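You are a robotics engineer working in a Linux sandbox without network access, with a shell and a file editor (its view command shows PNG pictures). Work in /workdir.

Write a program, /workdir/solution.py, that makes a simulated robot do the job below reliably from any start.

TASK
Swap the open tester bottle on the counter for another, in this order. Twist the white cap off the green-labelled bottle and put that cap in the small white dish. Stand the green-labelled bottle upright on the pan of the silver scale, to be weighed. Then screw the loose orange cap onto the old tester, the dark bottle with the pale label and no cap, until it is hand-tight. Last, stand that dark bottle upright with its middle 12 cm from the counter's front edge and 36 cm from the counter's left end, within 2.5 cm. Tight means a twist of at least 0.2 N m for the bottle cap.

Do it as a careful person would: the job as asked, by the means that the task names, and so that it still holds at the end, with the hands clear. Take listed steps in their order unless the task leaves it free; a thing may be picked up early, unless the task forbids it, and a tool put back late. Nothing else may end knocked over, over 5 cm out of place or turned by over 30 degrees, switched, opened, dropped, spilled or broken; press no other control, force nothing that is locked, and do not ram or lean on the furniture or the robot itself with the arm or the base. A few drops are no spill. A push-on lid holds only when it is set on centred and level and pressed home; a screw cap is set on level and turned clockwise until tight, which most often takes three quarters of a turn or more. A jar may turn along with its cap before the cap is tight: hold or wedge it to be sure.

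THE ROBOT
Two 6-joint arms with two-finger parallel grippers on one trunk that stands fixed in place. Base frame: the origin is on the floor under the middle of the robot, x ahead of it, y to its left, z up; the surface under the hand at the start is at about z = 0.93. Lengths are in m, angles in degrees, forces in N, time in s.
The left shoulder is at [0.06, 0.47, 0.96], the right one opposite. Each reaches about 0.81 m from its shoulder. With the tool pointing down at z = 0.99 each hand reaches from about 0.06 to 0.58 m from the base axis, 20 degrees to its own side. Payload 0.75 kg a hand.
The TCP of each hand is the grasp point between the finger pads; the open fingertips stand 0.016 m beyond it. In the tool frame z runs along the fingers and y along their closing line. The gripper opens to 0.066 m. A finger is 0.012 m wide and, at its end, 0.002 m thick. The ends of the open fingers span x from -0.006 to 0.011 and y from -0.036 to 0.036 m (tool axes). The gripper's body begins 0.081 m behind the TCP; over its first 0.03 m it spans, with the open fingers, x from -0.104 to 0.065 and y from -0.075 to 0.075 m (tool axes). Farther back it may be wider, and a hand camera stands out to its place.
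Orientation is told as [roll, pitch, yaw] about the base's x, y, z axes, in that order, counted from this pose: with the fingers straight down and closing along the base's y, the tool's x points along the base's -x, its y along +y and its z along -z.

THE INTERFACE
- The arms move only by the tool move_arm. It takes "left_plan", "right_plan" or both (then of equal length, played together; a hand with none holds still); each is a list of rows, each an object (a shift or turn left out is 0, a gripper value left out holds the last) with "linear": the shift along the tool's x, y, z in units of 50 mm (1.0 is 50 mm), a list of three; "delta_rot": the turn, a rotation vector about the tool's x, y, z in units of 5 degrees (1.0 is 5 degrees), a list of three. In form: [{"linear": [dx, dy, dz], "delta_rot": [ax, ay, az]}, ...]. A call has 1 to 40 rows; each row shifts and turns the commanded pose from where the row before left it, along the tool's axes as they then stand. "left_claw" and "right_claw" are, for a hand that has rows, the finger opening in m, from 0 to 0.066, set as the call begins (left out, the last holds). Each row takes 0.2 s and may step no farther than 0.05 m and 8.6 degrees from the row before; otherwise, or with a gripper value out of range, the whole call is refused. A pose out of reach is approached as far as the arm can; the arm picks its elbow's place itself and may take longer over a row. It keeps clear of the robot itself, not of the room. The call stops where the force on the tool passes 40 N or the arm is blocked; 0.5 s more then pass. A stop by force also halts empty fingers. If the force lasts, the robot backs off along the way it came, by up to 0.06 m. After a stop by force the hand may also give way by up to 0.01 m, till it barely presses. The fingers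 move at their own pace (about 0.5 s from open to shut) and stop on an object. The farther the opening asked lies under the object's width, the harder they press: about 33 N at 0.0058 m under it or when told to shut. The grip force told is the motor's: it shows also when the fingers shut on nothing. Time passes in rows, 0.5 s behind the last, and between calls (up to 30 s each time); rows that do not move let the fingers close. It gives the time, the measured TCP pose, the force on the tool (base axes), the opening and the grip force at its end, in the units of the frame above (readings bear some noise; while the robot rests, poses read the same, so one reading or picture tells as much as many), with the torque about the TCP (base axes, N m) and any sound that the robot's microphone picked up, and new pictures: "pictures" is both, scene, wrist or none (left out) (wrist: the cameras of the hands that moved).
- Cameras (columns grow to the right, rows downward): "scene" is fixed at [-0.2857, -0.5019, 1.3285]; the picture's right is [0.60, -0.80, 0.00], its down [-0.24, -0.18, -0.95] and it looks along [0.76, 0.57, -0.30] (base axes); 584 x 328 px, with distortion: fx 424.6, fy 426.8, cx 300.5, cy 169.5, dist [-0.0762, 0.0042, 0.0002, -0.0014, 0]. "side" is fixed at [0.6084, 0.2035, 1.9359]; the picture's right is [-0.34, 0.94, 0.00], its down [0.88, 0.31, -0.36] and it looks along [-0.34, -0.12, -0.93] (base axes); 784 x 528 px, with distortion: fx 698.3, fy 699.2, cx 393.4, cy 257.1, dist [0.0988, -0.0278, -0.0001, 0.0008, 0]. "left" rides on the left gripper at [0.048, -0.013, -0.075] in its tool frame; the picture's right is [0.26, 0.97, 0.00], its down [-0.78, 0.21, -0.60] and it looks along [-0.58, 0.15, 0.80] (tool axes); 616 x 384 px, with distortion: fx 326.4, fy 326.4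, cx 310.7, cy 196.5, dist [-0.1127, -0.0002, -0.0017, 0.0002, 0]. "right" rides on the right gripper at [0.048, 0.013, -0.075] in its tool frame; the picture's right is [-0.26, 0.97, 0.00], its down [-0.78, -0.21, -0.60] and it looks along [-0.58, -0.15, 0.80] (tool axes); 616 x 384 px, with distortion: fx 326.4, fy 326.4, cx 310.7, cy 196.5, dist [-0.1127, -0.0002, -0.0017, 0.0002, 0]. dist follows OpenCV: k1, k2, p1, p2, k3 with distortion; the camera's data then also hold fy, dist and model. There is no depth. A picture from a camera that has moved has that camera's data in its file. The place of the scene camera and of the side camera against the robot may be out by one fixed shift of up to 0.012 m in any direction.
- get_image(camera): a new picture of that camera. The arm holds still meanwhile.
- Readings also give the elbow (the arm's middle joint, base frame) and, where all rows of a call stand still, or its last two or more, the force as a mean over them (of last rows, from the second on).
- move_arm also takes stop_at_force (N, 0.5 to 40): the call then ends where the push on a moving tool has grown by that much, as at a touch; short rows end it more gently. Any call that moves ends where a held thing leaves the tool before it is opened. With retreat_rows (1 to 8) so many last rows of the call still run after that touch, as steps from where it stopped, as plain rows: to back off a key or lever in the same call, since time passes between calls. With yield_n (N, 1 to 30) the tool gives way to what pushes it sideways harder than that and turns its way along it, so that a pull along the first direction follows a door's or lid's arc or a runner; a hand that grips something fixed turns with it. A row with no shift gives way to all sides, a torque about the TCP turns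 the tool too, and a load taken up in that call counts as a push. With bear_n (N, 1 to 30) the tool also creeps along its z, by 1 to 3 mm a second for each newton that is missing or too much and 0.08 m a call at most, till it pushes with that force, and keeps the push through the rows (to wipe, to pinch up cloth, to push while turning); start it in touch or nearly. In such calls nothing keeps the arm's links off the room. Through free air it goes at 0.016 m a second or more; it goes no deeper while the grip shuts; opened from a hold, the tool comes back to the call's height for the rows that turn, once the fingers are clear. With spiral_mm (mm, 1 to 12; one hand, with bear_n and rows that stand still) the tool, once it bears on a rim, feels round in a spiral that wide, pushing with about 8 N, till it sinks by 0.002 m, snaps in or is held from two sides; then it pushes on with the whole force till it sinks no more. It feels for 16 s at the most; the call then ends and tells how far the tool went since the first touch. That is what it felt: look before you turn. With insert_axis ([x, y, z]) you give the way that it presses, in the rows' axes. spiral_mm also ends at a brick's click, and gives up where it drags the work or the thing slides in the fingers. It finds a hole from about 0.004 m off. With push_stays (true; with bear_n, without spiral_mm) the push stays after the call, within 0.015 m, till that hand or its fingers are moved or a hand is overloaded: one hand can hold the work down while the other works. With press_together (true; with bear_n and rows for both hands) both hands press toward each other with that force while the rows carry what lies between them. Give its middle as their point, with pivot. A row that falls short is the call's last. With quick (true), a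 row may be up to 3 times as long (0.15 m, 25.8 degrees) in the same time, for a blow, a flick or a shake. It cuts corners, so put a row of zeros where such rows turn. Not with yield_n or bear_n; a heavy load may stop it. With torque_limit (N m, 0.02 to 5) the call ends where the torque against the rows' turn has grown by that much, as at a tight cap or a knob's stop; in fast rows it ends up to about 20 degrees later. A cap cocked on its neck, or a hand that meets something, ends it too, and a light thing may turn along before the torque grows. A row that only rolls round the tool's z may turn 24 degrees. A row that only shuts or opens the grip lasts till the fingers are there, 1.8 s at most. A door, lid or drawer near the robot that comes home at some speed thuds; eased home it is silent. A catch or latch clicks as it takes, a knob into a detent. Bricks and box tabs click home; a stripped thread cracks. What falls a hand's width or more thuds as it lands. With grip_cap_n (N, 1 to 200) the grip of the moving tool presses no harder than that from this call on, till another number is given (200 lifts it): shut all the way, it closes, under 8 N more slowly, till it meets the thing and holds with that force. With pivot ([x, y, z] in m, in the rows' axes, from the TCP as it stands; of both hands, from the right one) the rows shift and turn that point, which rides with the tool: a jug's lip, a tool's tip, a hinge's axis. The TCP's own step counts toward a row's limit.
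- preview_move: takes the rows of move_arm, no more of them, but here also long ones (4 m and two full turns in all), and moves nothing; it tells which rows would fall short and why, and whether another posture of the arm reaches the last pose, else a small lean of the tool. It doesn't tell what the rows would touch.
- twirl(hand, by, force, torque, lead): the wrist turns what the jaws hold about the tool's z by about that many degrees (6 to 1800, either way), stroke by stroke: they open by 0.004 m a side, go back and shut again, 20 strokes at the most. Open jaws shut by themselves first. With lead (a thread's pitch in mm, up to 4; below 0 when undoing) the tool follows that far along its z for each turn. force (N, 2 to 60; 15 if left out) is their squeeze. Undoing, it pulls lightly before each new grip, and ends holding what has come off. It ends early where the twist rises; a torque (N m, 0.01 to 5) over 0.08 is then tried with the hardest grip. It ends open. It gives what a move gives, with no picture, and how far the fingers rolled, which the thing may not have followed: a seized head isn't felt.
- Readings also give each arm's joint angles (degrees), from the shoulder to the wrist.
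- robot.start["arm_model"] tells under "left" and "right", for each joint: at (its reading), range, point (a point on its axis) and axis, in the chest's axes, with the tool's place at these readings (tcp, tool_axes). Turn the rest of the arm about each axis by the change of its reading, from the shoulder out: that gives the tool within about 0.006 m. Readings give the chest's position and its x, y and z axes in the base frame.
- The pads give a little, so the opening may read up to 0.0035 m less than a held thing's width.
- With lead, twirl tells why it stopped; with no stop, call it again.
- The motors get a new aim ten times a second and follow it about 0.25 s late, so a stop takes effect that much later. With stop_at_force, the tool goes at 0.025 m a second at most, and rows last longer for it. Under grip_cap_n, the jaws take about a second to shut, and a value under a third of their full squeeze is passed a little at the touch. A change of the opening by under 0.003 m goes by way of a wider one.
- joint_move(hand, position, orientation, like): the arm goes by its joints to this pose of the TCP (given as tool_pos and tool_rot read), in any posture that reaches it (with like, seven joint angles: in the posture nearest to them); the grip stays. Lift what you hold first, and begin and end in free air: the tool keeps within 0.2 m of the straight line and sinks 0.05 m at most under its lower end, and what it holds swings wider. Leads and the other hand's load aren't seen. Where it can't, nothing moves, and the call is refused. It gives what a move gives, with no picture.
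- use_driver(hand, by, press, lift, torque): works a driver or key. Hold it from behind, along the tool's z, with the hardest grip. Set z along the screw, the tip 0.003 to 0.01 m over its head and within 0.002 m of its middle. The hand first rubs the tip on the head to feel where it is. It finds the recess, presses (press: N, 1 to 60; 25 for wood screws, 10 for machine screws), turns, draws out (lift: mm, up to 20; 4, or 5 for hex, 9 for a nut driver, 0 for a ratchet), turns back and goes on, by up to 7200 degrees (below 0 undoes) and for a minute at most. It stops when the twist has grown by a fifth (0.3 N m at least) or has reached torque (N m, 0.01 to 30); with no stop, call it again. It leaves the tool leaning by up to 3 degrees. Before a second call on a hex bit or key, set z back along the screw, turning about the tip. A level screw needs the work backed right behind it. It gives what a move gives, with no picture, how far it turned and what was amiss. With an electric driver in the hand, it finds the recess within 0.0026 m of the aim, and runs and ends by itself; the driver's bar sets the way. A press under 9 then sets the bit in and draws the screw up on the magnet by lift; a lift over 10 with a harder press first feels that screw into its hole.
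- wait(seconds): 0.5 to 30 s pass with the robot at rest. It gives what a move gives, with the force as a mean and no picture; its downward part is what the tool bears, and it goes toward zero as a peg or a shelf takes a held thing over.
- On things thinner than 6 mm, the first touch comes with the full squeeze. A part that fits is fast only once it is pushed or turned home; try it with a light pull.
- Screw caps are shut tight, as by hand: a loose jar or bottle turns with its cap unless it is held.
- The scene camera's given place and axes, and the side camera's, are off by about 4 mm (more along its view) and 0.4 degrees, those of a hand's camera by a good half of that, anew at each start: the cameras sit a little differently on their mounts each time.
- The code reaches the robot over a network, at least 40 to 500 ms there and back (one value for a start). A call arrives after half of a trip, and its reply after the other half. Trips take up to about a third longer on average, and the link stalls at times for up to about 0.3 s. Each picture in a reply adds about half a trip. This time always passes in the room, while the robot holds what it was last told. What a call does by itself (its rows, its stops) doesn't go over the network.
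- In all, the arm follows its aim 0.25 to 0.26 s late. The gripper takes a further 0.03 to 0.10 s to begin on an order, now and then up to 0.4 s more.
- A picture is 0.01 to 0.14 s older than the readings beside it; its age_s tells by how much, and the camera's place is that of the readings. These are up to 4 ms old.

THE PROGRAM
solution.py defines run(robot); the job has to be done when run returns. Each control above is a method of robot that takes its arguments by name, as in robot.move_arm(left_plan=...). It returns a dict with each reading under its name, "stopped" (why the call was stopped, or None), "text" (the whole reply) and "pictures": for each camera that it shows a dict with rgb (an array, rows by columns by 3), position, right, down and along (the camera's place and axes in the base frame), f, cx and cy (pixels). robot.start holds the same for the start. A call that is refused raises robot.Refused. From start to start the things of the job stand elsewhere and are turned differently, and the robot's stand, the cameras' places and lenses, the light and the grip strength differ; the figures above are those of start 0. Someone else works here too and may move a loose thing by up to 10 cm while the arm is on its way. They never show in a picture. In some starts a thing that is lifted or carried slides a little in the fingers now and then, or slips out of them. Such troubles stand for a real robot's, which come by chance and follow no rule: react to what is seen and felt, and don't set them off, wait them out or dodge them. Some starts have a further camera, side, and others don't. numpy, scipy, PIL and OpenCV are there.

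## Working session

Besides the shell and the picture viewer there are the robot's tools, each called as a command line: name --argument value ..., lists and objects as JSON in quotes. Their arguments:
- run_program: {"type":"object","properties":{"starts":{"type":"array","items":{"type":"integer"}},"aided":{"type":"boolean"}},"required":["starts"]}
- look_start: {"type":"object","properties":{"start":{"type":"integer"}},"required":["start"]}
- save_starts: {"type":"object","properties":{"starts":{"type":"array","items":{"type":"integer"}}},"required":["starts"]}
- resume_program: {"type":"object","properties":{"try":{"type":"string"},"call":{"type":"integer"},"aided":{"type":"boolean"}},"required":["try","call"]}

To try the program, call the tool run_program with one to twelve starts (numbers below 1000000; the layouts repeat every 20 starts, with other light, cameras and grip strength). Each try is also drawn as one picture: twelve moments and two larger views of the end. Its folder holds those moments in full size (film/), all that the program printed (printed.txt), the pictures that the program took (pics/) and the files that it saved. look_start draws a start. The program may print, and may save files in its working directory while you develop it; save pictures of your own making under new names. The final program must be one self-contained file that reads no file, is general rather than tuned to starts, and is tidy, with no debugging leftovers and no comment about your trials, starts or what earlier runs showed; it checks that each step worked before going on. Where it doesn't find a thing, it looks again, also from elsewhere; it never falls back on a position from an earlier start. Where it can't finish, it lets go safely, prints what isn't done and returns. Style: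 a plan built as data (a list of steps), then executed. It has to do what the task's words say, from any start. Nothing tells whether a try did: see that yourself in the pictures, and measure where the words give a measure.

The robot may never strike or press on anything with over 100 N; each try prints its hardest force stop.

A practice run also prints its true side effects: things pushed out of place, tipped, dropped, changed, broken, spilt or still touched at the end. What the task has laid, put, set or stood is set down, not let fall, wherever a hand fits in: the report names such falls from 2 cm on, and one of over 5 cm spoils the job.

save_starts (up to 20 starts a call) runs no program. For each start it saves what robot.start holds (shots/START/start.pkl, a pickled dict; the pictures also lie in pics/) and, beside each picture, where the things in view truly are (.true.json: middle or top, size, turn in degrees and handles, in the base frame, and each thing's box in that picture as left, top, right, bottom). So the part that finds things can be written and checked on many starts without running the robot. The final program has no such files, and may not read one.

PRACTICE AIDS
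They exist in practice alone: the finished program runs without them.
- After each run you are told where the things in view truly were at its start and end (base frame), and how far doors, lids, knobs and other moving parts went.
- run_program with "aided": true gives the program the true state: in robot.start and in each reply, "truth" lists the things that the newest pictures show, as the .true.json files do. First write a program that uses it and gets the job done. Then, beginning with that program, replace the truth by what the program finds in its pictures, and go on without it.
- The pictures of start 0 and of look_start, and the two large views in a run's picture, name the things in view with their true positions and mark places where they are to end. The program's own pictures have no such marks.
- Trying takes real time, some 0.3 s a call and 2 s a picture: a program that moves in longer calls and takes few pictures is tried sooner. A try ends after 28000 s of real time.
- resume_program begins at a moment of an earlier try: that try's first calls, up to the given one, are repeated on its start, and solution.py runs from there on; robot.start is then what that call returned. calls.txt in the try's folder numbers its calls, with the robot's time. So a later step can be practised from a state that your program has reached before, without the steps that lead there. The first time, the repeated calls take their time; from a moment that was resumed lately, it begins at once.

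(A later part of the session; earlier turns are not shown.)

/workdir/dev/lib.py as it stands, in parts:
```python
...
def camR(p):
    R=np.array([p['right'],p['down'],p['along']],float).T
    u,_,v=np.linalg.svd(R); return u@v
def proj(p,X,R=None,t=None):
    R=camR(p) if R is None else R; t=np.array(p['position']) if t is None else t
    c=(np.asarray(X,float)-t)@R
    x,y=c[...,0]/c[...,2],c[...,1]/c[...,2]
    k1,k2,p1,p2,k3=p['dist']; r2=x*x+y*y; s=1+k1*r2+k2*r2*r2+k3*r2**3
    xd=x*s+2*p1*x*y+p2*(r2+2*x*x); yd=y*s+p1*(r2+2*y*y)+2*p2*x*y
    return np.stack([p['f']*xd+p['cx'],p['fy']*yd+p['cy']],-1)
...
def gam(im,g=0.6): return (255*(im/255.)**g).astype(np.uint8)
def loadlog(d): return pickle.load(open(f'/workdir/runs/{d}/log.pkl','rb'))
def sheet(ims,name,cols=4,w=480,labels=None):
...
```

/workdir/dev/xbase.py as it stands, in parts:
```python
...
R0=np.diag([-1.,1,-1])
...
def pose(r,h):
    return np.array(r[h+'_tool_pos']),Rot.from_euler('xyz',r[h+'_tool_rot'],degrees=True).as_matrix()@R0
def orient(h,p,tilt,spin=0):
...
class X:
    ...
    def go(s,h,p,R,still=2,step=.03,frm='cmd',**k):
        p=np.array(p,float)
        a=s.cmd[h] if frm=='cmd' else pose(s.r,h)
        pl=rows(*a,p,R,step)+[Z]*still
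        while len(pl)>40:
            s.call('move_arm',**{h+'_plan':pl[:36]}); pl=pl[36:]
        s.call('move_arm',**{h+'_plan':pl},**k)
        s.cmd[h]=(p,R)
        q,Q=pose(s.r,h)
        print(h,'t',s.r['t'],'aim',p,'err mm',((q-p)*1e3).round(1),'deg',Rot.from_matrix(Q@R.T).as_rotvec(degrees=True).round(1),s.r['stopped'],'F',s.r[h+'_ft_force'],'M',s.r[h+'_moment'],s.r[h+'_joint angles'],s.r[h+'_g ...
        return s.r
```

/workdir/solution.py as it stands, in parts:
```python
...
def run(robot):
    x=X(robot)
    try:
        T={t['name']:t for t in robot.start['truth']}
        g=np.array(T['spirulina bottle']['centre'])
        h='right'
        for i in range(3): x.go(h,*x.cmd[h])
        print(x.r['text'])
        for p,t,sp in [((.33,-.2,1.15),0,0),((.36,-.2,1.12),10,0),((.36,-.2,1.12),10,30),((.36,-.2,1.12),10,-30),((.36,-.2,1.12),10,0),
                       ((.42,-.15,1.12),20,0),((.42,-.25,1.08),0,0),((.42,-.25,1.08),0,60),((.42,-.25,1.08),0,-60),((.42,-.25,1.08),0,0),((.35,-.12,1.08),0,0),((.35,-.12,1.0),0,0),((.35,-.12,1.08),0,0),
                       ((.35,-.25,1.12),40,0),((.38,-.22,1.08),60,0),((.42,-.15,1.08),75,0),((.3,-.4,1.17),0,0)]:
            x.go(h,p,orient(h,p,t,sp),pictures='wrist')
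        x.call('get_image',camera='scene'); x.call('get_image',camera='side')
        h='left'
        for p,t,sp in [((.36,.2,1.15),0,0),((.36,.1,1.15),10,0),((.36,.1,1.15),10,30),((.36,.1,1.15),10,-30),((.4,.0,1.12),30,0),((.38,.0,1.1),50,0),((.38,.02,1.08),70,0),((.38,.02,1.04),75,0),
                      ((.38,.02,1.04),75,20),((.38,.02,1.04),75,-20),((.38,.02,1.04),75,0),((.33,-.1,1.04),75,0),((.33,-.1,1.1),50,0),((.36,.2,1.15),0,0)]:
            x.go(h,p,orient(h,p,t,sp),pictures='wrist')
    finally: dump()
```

View /workdir/v/a.png

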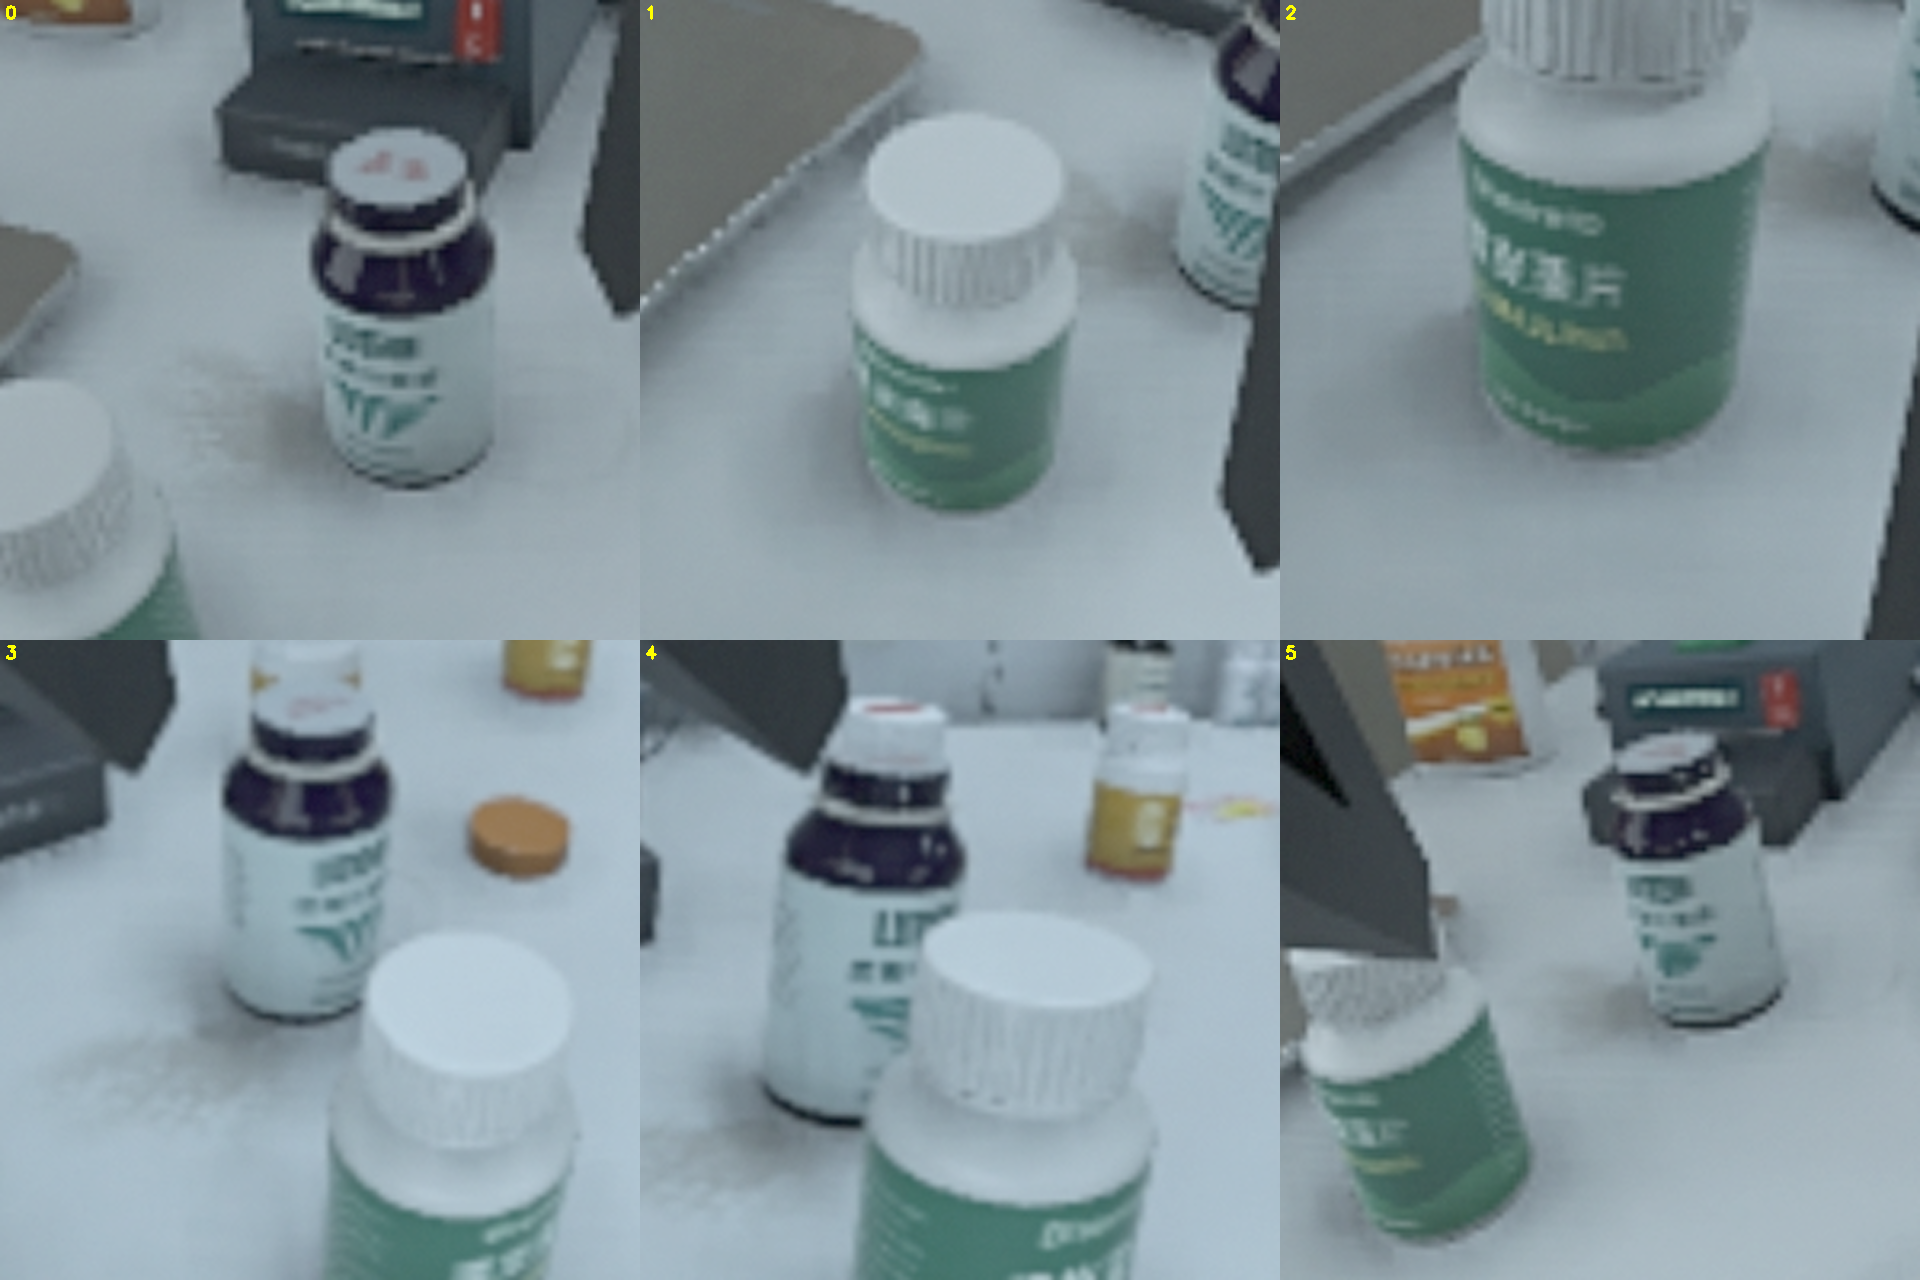

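```bash
cd /workdir; cat > dev/eng.py <<'EOF'
import numpy as np,cv2
from lib import *
TOP=0.93
LUM,GRN,ORG=0,1,2
class View:
    def __init__(s,p):
        s.p=p; s.R0=camR(p); s.t0=np.array(p['position'],float); s.R,s.t=s.R0.copy(),s.t0.copy()
        im=p['rgb'].astype(np.float32); s.h,s.w=im.shape[:2]
        lum=im.mean(2); pick=lum>=np.percentile(lum,70)
        white=np.median(im[pick],0); n=im/white
        s.ch=np.stack([n.mean(2),n[...,1]-n[...,0],n[...,0]-n[...,2]])
        b=[cv2.GaussianBlur(c,(0,0),0.8) for c in s.ch]
        s.gx=np.stack([cv2.Sobel(c,cv2.CV_32F,1,0)/8 for c in b]); s.gy=np.stack([cv2.Sobel(c,cv2.CV_32F,0,1)/8 for c in b])
        s.free=np.ones((s.h,s.w),bool)
    def proj(s,X,R=None,t=None):
        R=s.R if R is None else R; t=s.t if t is None else t
        return proj(s.p,X,R,t)
    def ok(s,X):
        c=(X-s.t)@s.R
        return (c[:,2]>.02)&(np.hypot(c[:,0],c[:,1])<1.55*c[:,2])
# ring: r,z,channel,contrast(outward/up minus inside), kind
SHAPES={
 'green':dict(prof=[(0,.024),(.003,.026),(.060,.026),(.068,.019),(.074,.019),(.0741,.0205),(.092,.0205)],
    rings=[(.026,.003,GRN,.15,'wall'),(.026,.054,GRN,-.15,'wall'),(.020,.092,LUM,-.08,'rim')],
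    sides=[(.026,.005,.026,.052,GRN,-.12)]),
 'dark':dict(prof=[(0,.024),(.003,.0255),(.072,.0255),(.083,.017),(.097,.017)],
    rings=[(.0255,.004,LUM,.4,'wall'),(.0255,.065,LUM,-.5,'wall'),(.017,.097,LUM,-.5,'rim'),(.019,.084,LUM,.4,'wall'),(.019,.086,LUM,-.4,'wall')],
    sides=[(.0255,.066,.0255,.072,LUM,.4)]),
 'orange':dict(prof=[(0,.0205),(.013,.0205)],
    rings=[(.0205,0,ORG,.4,'wall'),(.0205,.013,ORG,-.5,'back')],sides=[(.0205,.002,.0205,.011,ORG,-.4)]),
 'sample':dict(prof=[(0,.0235),(.06,.0235),(.07,.0205),(.086,.0205)],
    rings=[(.0235,.003,ORG,.3,'wall'),(.0235,.05,ORG,-.3,'wall')],sides=[(.0235,.005,.0235,.048,ORG,-.3)]),
}
def inside(prof,base,X,m=.0005):
    prof=np.array(prof); d=X-base; z=d[...,2]
    return (z>prof[0,0])&(z<prof[-1,0]-m)&(np.hypot(d[...,0],d[...,1])<np.interp(z,prof[:,0],prof[:,1])-m)
def contour(sh,base,C,n=14):
    d=C-base; az=np.arctan2(d[1],d[0]); D=np.hypot(d[0],d[1]); out=[]
    for k,(r,z,ch,con,kind) in enumerate(sh['rings']):
        half=np.arccos(min(r/D,1))
        if kind=='wall':
            if half<.3: continue
            a=az+np.linspace(-1,1,n)*half*.88
        elif kind=='back': a=az+np.pi+np.linspace(-1,1,n)*(np.pi-half)*.9
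        else: a=az+np.linspace(0,2*np.pi,2*n,endpoint=False)
        if kind!='wall' and d[2]<z+.01: continue
        e=np.c_[np.cos(a),np.sin(a),0*a]; P=base+r*e+[0,0,z]; T=np.c_[-e[:,1],e[:,0],0*a]
        O=np.tile([0,0,1.],(len(a),1)) if kind=='wall' else e
        out.append(np.c_[P,T,O,e,np.tile([ch,con,k,0],(len(a),1))])
    for k,(r0,z0,r1,z1,ch,con) in enumerate(sh['sides']):
        if D<r0*1.1: continue
        m=max(2,int(abs(z1-z0)/.005)); u=np.linspace(0,1,m)
        for sg in(-1,1):
            a=az+sg*np.arccos(r0/D); e=np.array([np.cos(a),np.sin(a),0])
            P=base+np.outer(r0+u*(r1-r0),e)+np.outer(z0+u*(z1-z0),[0,0,1])
            out.append(np.c_[P,np.tile(np.r_[e*(r1-r0)+[0,0,z1-z0],e,e,ch,con,k,1],(m,1))])
    return np.vstack(out) if out else np.zeros((0,16))
def visible(v,c,solids):
    P=c[:,:3]; ok=v.ok(P); d=v.t-P; L=np.linalg.norm(d,axis=1,keepdims=True); d=d/L
    S=P[:,None]+d[:,None]*np.minimum(np.arange(.003,.25,.004)[None,:,None],L[:,None])
    for prof,b in solids: ok&=~inside(prof,b,S).any(1)
    return c[ok]
def place(v,c):
    uv=v.proj(c[:,:3]); T=c[:,3:6]/np.linalg.norm(c[:,3:6],axis=1,keepdims=True)
    t=v.proj(c[:,:3]+1e-4*T)-uv; t/=np.linalg.norm(t,axis=1,keepdims=True); n=np.c_[-t[:,1],t[:,0]]
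    n*=np.sign(((v.proj(c[:,:3]+1e-4*c[:,6:9])-uv)*n).sum(1))[:,None]
    return uv,n
def sample(im,uv): return cv2.remap(im,uv[...,0].astype(np.float32),uv[...,1].astype(np.float32),cv2.INTER_LINEAR,borderValue=0)
def resp(v,c,uv,n):
    out=np.zeros(uv.shape[:2],np.float32)
    for ch in range(3):
        k=c[:,12]==ch
        if k.any(): out[k]=(sample(v.gx[ch],uv[k])*n[k,:1]+sample(v.gy[ch],uv[k])*n[k,1:])/c[k,13:14]*3.2
    return out*(sample(v.free.astype(np.float32),uv)>.99)
def edges(v,c,rng):
    uv,n=place(v,c); s=np.arange(-rng,rng+.01,.5)
    g=resp(v,c,uv[:,None]+n[:,None]*s[None,:,None],n)
    pk=np.zeros_like(g); pk[:,1:-1]=np.where((g[:,1:-1]>=g[:,:-2])&(g[:,1:-1]>g[:,2:])&(g[:,:-2]>0)&(g[:,2:]>0),np.minimum(g[:,1:-1],1),0)
    i=(pk*np.exp(-.5*(s/rng)**2)).argmax(1); r=np.arange(len(c)); w=pk[r,i]; i=np.clip(i,1,len(s)-2)
    a,b,d=g[r,i-1],g[r,i],g[r,i+1]; off=s[i]+.25*(a-d)/np.minimum(a-2*b+d,-1e-6)
    k=w>.3
    return c[k],(uv+n*off[:,None])[k],n[k],w[k]
def line(a,b,out,con,n=30):
    a,b=np.array(a,float),np.array(b,float); P=a+np.linspace(0,1,n)[:,None]*(b-a)
    return np.c_[P,np.tile(np.r_[b-a,out,out,LUM,con,0,2],(n,1))]
def draw(v,cs,name=None,z=2):
    im=cv2.resize(gam(v.p['rgb'],.7),None,fx=z,fy=z,interpolation=cv2.INTER_CUBIC)
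    for c in cs:
        for u in v.proj(c[:,:3]): cv2.circle(im,tuple(int(round(a*16)) for a in (u+.5)*z-.5),20,(255,0,0),-1,cv2.LINE_AA,4)
    return im
EOF
cat > dev/t1.py <<'EOF'
import sys;sys.path.insert(0,'dev')
from eng import *
import pickle
def world(T):
    W=[]
    for t in T:
        k={'spirulina bottle':'green','lutein bottle':'dark','sample bottle':'sample'}.get(t['name'])
        if t['name']=='bottle cap' and t['centre'][2]<.94: k='orange'
        if k: W.append((k,np.r_[t['centre'][:2],TOP]))
    return W
def allc(v,W):
    sol=[(SHAPES[k]['prof'],b) for k,b in W]
    return [visible(v,contour(SHAPES[k],b,v.t),sol) for k,b in W]
def fingers(v):
    m=(v.ch[0]<.42).astype(np.uint8); m=cv2.morphologyEx(m,cv2.MORPH_OPEN,np.ones((5,5),np.uint8))
    return m
def fitpose(v,W,tcp):
    cs=allc(v,W); c=np.vstack(cs); uv,n=place(v,c)
    k=(uv[:,0]>-20)&(uv[:,0]<v.w+20)&(uv[:,1]>-20)&(uv[:,1]<v.h+20); c,uv,n=c[k],uv[k],n[k]
    if len(c)<30: return None
    g=np.radians(np.arange(-6,6.1,.5)); best=(-1,)
    G=Rot.from_rotvec(np.array([(a,b,d) for a in g for b in g for d in g[::2]])).as_matrix()
    cam=np.einsum('kij,nj->nki',G,c[:,:3]-tcp)+tcp
    U=v.proj(cam); sc=np.clip(resp(v,c,U,n),-.2,1).sum(0); j=sc.argmax()
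    v.R=G[j].T@v.R0; v.t=G[j].T@(v.t0-tcp)+tcp
    for rng in (6,5,4,3,2,2):
        c,e,n,w=edges(v,np.vstack(allc(v,W)),rng)
        def pose(x):
            Q=Rot.from_rotvec(x[:3]).as_matrix(); return Q@v.R0,Q@(v.t0-tcp)+tcp+x[3:]
        def f(x): return np.r_[((v.proj(c[:,:3],*pose(x))-e)*n).sum(1)*w,x[:3]/.1,x[3:]/.015]
        Q=v.R@v.R0.T; x0=np.r_[Rot.from_matrix(Q).as_rotvec(),v.t-(Q@(v.t0-tcp)+tcp)]
        s=least_squares(f,x0,loss='cauchy',f_scale=rng/4,x_scale=[.01]*3+[.002]*3); v.R,v.t=pose(s.x)
    return s.x,len(c),np.std(s.fun[:-6]),np.sqrt(np.diag(np.linalg.inv(s.jac.T@s.jac)))
if __name__=='__main__':
  for d in ('003_start0','003_start5'):
    L=loadlog(d); W=world(L[0][2]['truth']); ims=[];lab=[]
    for i,(nm,a,r) in enumerate(L):
        for h,p in r['pictures'].items():
            if h not in('left','right') or h+'_tool_pos' not in r: continue
            v=View(p); o=fitpose(v,W,np.array(r[h+'_tool_pos']))
            if o is None: continue
            print(i,h,np.degrees(o[0][:3]).round(1),(o[0][3:]*1e3).round(1),o[1],round(o[2],2),'sd',np.degrees(o[3][:3]).round(2),r[h+'_joint angles'])
            if i in(0,5,9,14,17,24,27,28): ims.append(draw(v,allc(v,W)));lab.append(i)
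    if d.endswith('0'): sheet(ims[:6],'a',2,960,lab)
EOF
python3 dev/t1.py
```

```text
0 right [ 1.2 -1.  -0.6] [-9.6 -4.   0.8] 166 0.77 sd [0.44 0.56 0.41] [49.5, 6.6, 0.0, 59.9, 0.0, 114.0, 49.4]
4 right [ 0.3  0.7 -1.2] [1.  3.2 6.1] 140 0.54 sd [0.5  0.4  0.37] [45.0, 6.8, 0.0, 62.9, 0.0, 109.5, 0.1]
5 right [ 0.4  0.7 -1.6] [-0.6  3.2  6.4] 154 0.56 sd [0.38 0.32 0.27] [42.0, 4.0, 0.0, 75.5, 0.1, 91.8, 0.1]
6 right [ 0.7 -0.1 -1.1] [-2.4  1.   3.4] 161 0.61 sd [0.34 0.48 0.27] [41.8, 3.9, 0.0, 75.5, 0.3, 91.7, 29.5]
7 right [-0.2  0.7 -1.4] [-0.1  4.3  7.3] 141 0.54 sd [0.44 0.31 0.24] [41.8, 3.9, 0.0, 75.5, 0.2, 91.6, -29.9]
8 right [ 0.5  0.7 -1.6] [-0.8  2.5  6.2] 156 0.6 sd [0.36 0.32 0.27] [41.9, 3.8, 0.0, 75.6, 0.2, 91.4, -0.5]
9 right [ 0.7  1.1 -1.4] [0.2 2.1 4.4] 186 0.6 sd [0.24 0.24 0.14] [41.5, 11.7, 0.0, 65.4, 0.2, 83.1, -0.2]
10 right [ 0.5 -1.1 -1.3] [-3.2  0.6  2.1] 128 0.67 sd [0.49 0.51 0.4 ] [31.5, 12.5, 0.0, 69.1, 0.3, 97.6, 0.1]
11 right [ 1.1 -1.8 -1. ] [-4.  -1.  -2.4] 41 0.39 sd [0.68 0.82 0.64] [31.4, 12.5, 0.0, 69.4, 0.3, 97.6, 59.7]
12 right [-1.   0.2 -1.9] [-0.9  5.5  8.4] 135 0.51 sd [0.51 0.25 0.25] [31.2, 12.5, 0.0, 69.5, 0.2, 97.6, -60.0]
13 right [ 0.2  0.  -1.5] [-1.8  1.9  5.2] 125 0.62 sd [0.47 0.44 0.34] [31.2, 12.6, 0.0, 69.5, 0.1, 97.7, -0.6]
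14 right [ 0.4  0.7 -1.5] [-1.5  2.2  4.8] 118 0.48 sd [0.33 0.29 0.25] [50.2, 19.8, 0.0, 58.8, 0.1, 101.3, 0.0]
15 right [ 3.  -2.4 -2.4] [-2.6  3.1 -9.1] 66 0.44 sd [0.75 0.34 0.37] [50.3, 19.7, 0.0, 75.0, 0.1, 85.6, 0.0]
16 right [ 0.3  0.7 -1.5] [-1.6  2.4  5.3] 107 0.45 sd [0.31 0.25 0.26] [50.3, 19.8, 0.0, 59.3, 0.1, 100.9, 0.0]
17 right [ 1.9 -1.4 -0.9] [-7.8 -3.1 -3. ] 185 0.66 sd [0.27 0.37 0.38] [37.1, -22.5, 0.0, 110.8, 0.0, 52.7, 0.1]
18 right [ 1.1  1.2 -1.8] [-1.9  2.9  6.3] 141 0.49 sd [0.18 0.18 0.34] [38.1, -22.5, 0.0, 127.3, -0.2, 14.6, 0.5]
19 right [1.4 0.4 1.3] [ -8.1 -13.5   2.5] 82 0.65 sd [0.53 0.47 0.68] [42.1, -8.2, 0.0, 124.4, 2.3, -11.1, -2.2]
20 right [ 1.1  1.3 -1.6] [-0.3 -1.5  4.7] 97 0.48 sd [0.22 0.18 0.32] [41.1, -10.7, 0.0, 124.0, 8.8, -1.8, -7.3]
23 left [-1.  -0.4 -2.9] [-4.5  7.6  3.9] 152 0.61 sd [0.33 0.42 0.2 ] [42.1, 12.8, 0.0, 55.8, -0.4, 111.8, 0.2]
24 left [-0.2 -0.1 -2.6] [-3.8  2.   6.9] 174 0.57 sd [0.27 0.29 0.17] [51.1, 23.5, 0.0, 40.0, -0.6, 107.3, 0.1]
25 left [-0.3 -0.  -2.9] [-1.   2.   5.7] 150 0.54 sd [0.31 0.3  0.18] [51.3, 24.0, 0.0, 39.2, -0.7, 107.4, -29.9]
26 left [ 0.2 -1.2 -2.5] [-6.8 -1.5  2.4] 103 0.62 sd [0.53 0.5  0.29] [51.2, 24.1, 0.0, 39.3, -0.6, 106.9, 29.8]
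27 left [ 0.1 -0.6 -2.2] [-2.4  0.9  3.6] 132 0.51 sd [0.26 0.28 0.15] [54.2, 29.4, 0.0, 40.5, -0.7, 80.3, 0.1]
28 left [ 0.4 -1.2 -1.5] [-2.   1.   2.5] 97 0.49 sd [0.29 0.21 0.17] [55.8, 13.3, 0.0, 81.2, -1.0, 37.9, 0.4]
29 left [ 1.3 -1.1 -2.2] [-19.6  24.    7.6] 81 0.7 sd [0.71 0.3  0.45] [54.6, 6.6, 0.0, 105.5, -1.6, 0.0, 1.1]
30 left [ 0.4 -2.7 -2. ] [-9.5 17.7 -3.2] 62 0.47 sd [0.45 0.41 0.73] [54.6, 8.5, 0.0, 112.3, 0.0, -15.8, -0.6]
31 left [ 1.6 -2.9 -2.7] [-7.9 25.2 -1. ] 59 0.66 sd [0.39 0.31 1.09] [54.6, 8.6, 0.0, 112.4, 1.0, -15.8, -21.4]
32 left [-1.2 -0.2 -0.4] [3.8 4.3 1.2] 49 0.61 sd [0.28 0.39 0.24] [54.6, 8.6, 0.0, 112.7, 0.4, -15.8, 18.9]
33 left [ 2.  -2.8 -3.8] [-10.9  29.7   0.4] 65 0.66 sd [0.41 0.3  0.65] [54.6, 8.6, 0.0, 112.7, 0.8, -15.8, -0.8]
34 left [ 0.4 -1.1  1.5] [-26.8   8.1  11.9] 96 0.38 sd [0.28 0.44 0.25] [64.5, 21.7, 0.0, 93.8, 1.2, -9.4, -1.5]
35 left [-1.  -1.1 -1.5] [-0.4  2.4  2.5] 118 0.65 sd [0.23 0.28 0.23] [64.6, 24.7, 0.0, 62.3, -0.8, 43.8, 0.2]
36 left [-0.3 -0.2 -2.7] [-4.5  3.6  7.3] 146 0.62 sd [0.32 0.43 0.19] [42.3, 14.5, 0.0, 55.8, -0.3, 111.8, 0.2]
0 right [0.6 1.5 4.6] [5.9 2.1 0.8] 145 0.63 sd [0.44 0.45 0.27] [49.2, 2.7, 0.0, 65.1, -0.2, 112.7, 49.1]
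4 right [0.7 2.4 4.4] [7.4 5.4 2.2] 126 0.63 sd [0.49 0.42 0.4 ] [45.0, 7.2, 0.0, 63.1, 0.0, 109.9, 0.0]
5 right [0.4 1.7 4. ] [5.9 4.5 1.8] 129 0.46 sd [0.33 0.34 0.31] [42.0, 4.5, 0.0, 74.8, 0.0, 92.4, -0.2]
6 right [0.5 1.5 4.2] [6.9 1.9 1.1] 148 0.51 sd [0.34 0.33 0.2 ] [41.9, 4.2, 0.0, 75.4, 0.1, 91.6, 29.8]
7 right [0.1 1.5 4.3] [3.7 5.6 1.7] 112 0.58 sd [0.47 0.29 0.23] [41.9, 4.1, 0.0, 75.5, 0.1, 91.6, -29.8]
8 right [0.3 1.8 4. ] [5.9 4.8 2. ] 131 0.47 sd [0.33 0.34 0.31] [41.8, 4.0, 0.0, 75.5, 0.2, 91.8, -0.3]
9 right [-0.2  0.5  4.1] [5.5 4.1 0.1] 133 0.64 sd [0.33 0.36 0.22] [41.7, 11.6, 0.0, 65.5, 0.2, 83.3, -0.2]
10 right [0.7 0.7 4.3] [ 4.3  3.4 -1.2] 130 0.66 sd [0.51 0.5  0.38] [31.5, 12.3, 0.0, 69.4, 0.1, 97.4, -0.1]
11 right [0.2 1.1 4. ] [ 5.5  1.8 -0.2] 58 0.46 sd [0.91 0.57 0.44] [31.3, 12.4, 0.0, 69.4, 0.3, 97.8, 59.7]
12 right [0.5 1.5 4.2] [2.  6.4 1.1] 104 0.57 sd [0.48 0.27 0.3 ] [31.3, 12.5, 0.0, 69.5, 0.3, 97.8, -60.2]
13 right [0.8 0.5 4.2] [ 3.2  3.7 -1.6] 122 0.58 sd [0.51 0.56 0.37] [31.3, 12.5, 0.0, 69.5, 0.2, 98.0, -0.4]
14 right [1.7 2.1 4.3] [4.2 1.6 0.9] 77 0.33 sd [0.32 0.28 0.23] [50.1, 19.8, 0.0, 58.9, 0.0, 101.1, -0.1]
15 right [1.5 3.5 3.6] [3.4 2.2 1.1] 35 0.39 sd [0.64 0.36 0.34] [50.1, 19.9, 0.0, 74.8, 0.0, 85.9, -0.2]
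16 right [1.8 2.1 4.2] [4.2 1.7 0.7] 79 0.45 sd [0.34 0.29 0.23] [50.2, 19.9, 0.0, 58.7, 0.0, 101.2, -0.2]
17 right [-1.9  0.6  3.3] [7.5 3.6 6.6] 150 0.47 sd [0.36 0.29 0.24] [37.4, -22.6, 0.0, 110.5, -0.1, 53.1, 0.0]
18 right [-2.2 -2.7  1.1] [ 0.2  0.2 -1.4] 90 0.73 sd [0.4  0.32 0.42] [37.8, -22.5, 0.0, 127.0, 0.3, 15.2, -0.4]
19 right [-2.4 -2.6 -0.1] [ 7.1 -6.1  1.6] 59 0.53 sd [0.7  0.49 0.79] [41.3, -8.4, 0.0, 124.7, -1.7, -10.7, 1.6]
20 right [-0.4  0.4  4.1] [ 9.3 13.7  3.2] 94 0.49 sd [0.88 0.71 0.63] [15.6, -17.5, 0.0, 86.9, 0.8, 110.5, -0.9]
23 left [-0.5  0.7  0.9] [-2.5 16.5  6.3] 82 0.63 sd [1.26 0.93 0.61] [42.0, 12.8, 0.0, 55.6, -0.2, 111.7, 0.4]
24 left [-0.1  1.1  1. ] [-0.3 11.1  6.9] 151 0.55 sd [0.46 0.29 0.27] [51.0, 23.5, 0.0, 40.0, -0.4, 107.4, 0.2]
25 left [-0.2  1.5  1.1] [ 2.  10.5  7.1] 152 0.6 sd [0.56 0.35 0.3 ] [51.0, 23.7, 0.0, 39.7, -0.4, 107.0, -29.7]
26 left [-0.3  0.5  1.8] [-3.3  2.4 -3.8] 27 0.28 sd [1.83 1.53 0.52] [51.2, 23.9, 0.0, 39.2, -0.6, 107.2, 29.7]
27 left [0.2 1.6 1.4] [0.1 6.4 3.7] 150 0.66 sd [0.31 0.29 0.2 ] [54.3, 29.4, 0.0, 41.1, -0.9, 80.4, 0.6]
28 left [0.4 1.9 1.4] [1.2 6.3 1.4] 100 0.61 sd [0.35 0.26 0.25] [55.8, 13.3, 0.0, 81.4, -1.1, 37.8, 0.5]
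29 left [-0.1  1.9  1.5] [ 0.5  6.7 -1.4] 87 0.53 sd [0.57 0.3  0.28] [54.7, 6.6, 0.0, 105.6, -3.5, 0.1, 3.0]
30 left [-1.9  1.   1. ] [ -2.2  16.5 -12.1] 80 0.59 sd [0.61 0.32 0.28] [54.9, 8.2, 0.0, 112.7, 0.9, -15.7, -1.4]
31 left [-2.   0.8  0.8] [  1.1  16.5 -12.4] 85 0.67 sd [0.7  0.39 0.47] [54.7, 8.4, 0.0, 112.8, 0.8, -16.1, -21.4]
32 left [-1.8  1.   1.3] [ -2.6  14.3 -11.1] 68 0.49 sd [0.69 0.37 0.29] [54.6, 8.4, 0.0, 112.9, -0.3, -15.9, 19.8]
33 left [-1.9  0.9  1. ] [ -3.2  17.7 -11.7] 82 0.61 sd [0.61 0.34 0.28] [54.6, 8.4, 0.0, 112.9, -0.1, -16.0, -0.2]
34 left [-0.1  2.   1.6] [ 5.8  4.6 -1.6] 36 0.28 sd [0.55 0.58 0.52] [64.6, 21.4, 0.0, 94.1, 1.0, -9.9, -1.5]
35 left [0.1 2.3 1.4] [ 4.3  4.8 -0.3] 91 0.42 sd [0.25 0.25 0.2 ] [64.7, 24.6, 0.0, 62.1, -1.1, 43.8, 0.7]
36 left [ 0.6 -0.2  0.9] [-1.8  9.5  6.9] 89 0.65 sd [1.04 0.67 0.53] [42.4, 14.4, 0.0, 55.9, -0.3, 111.4, 0.4]
```

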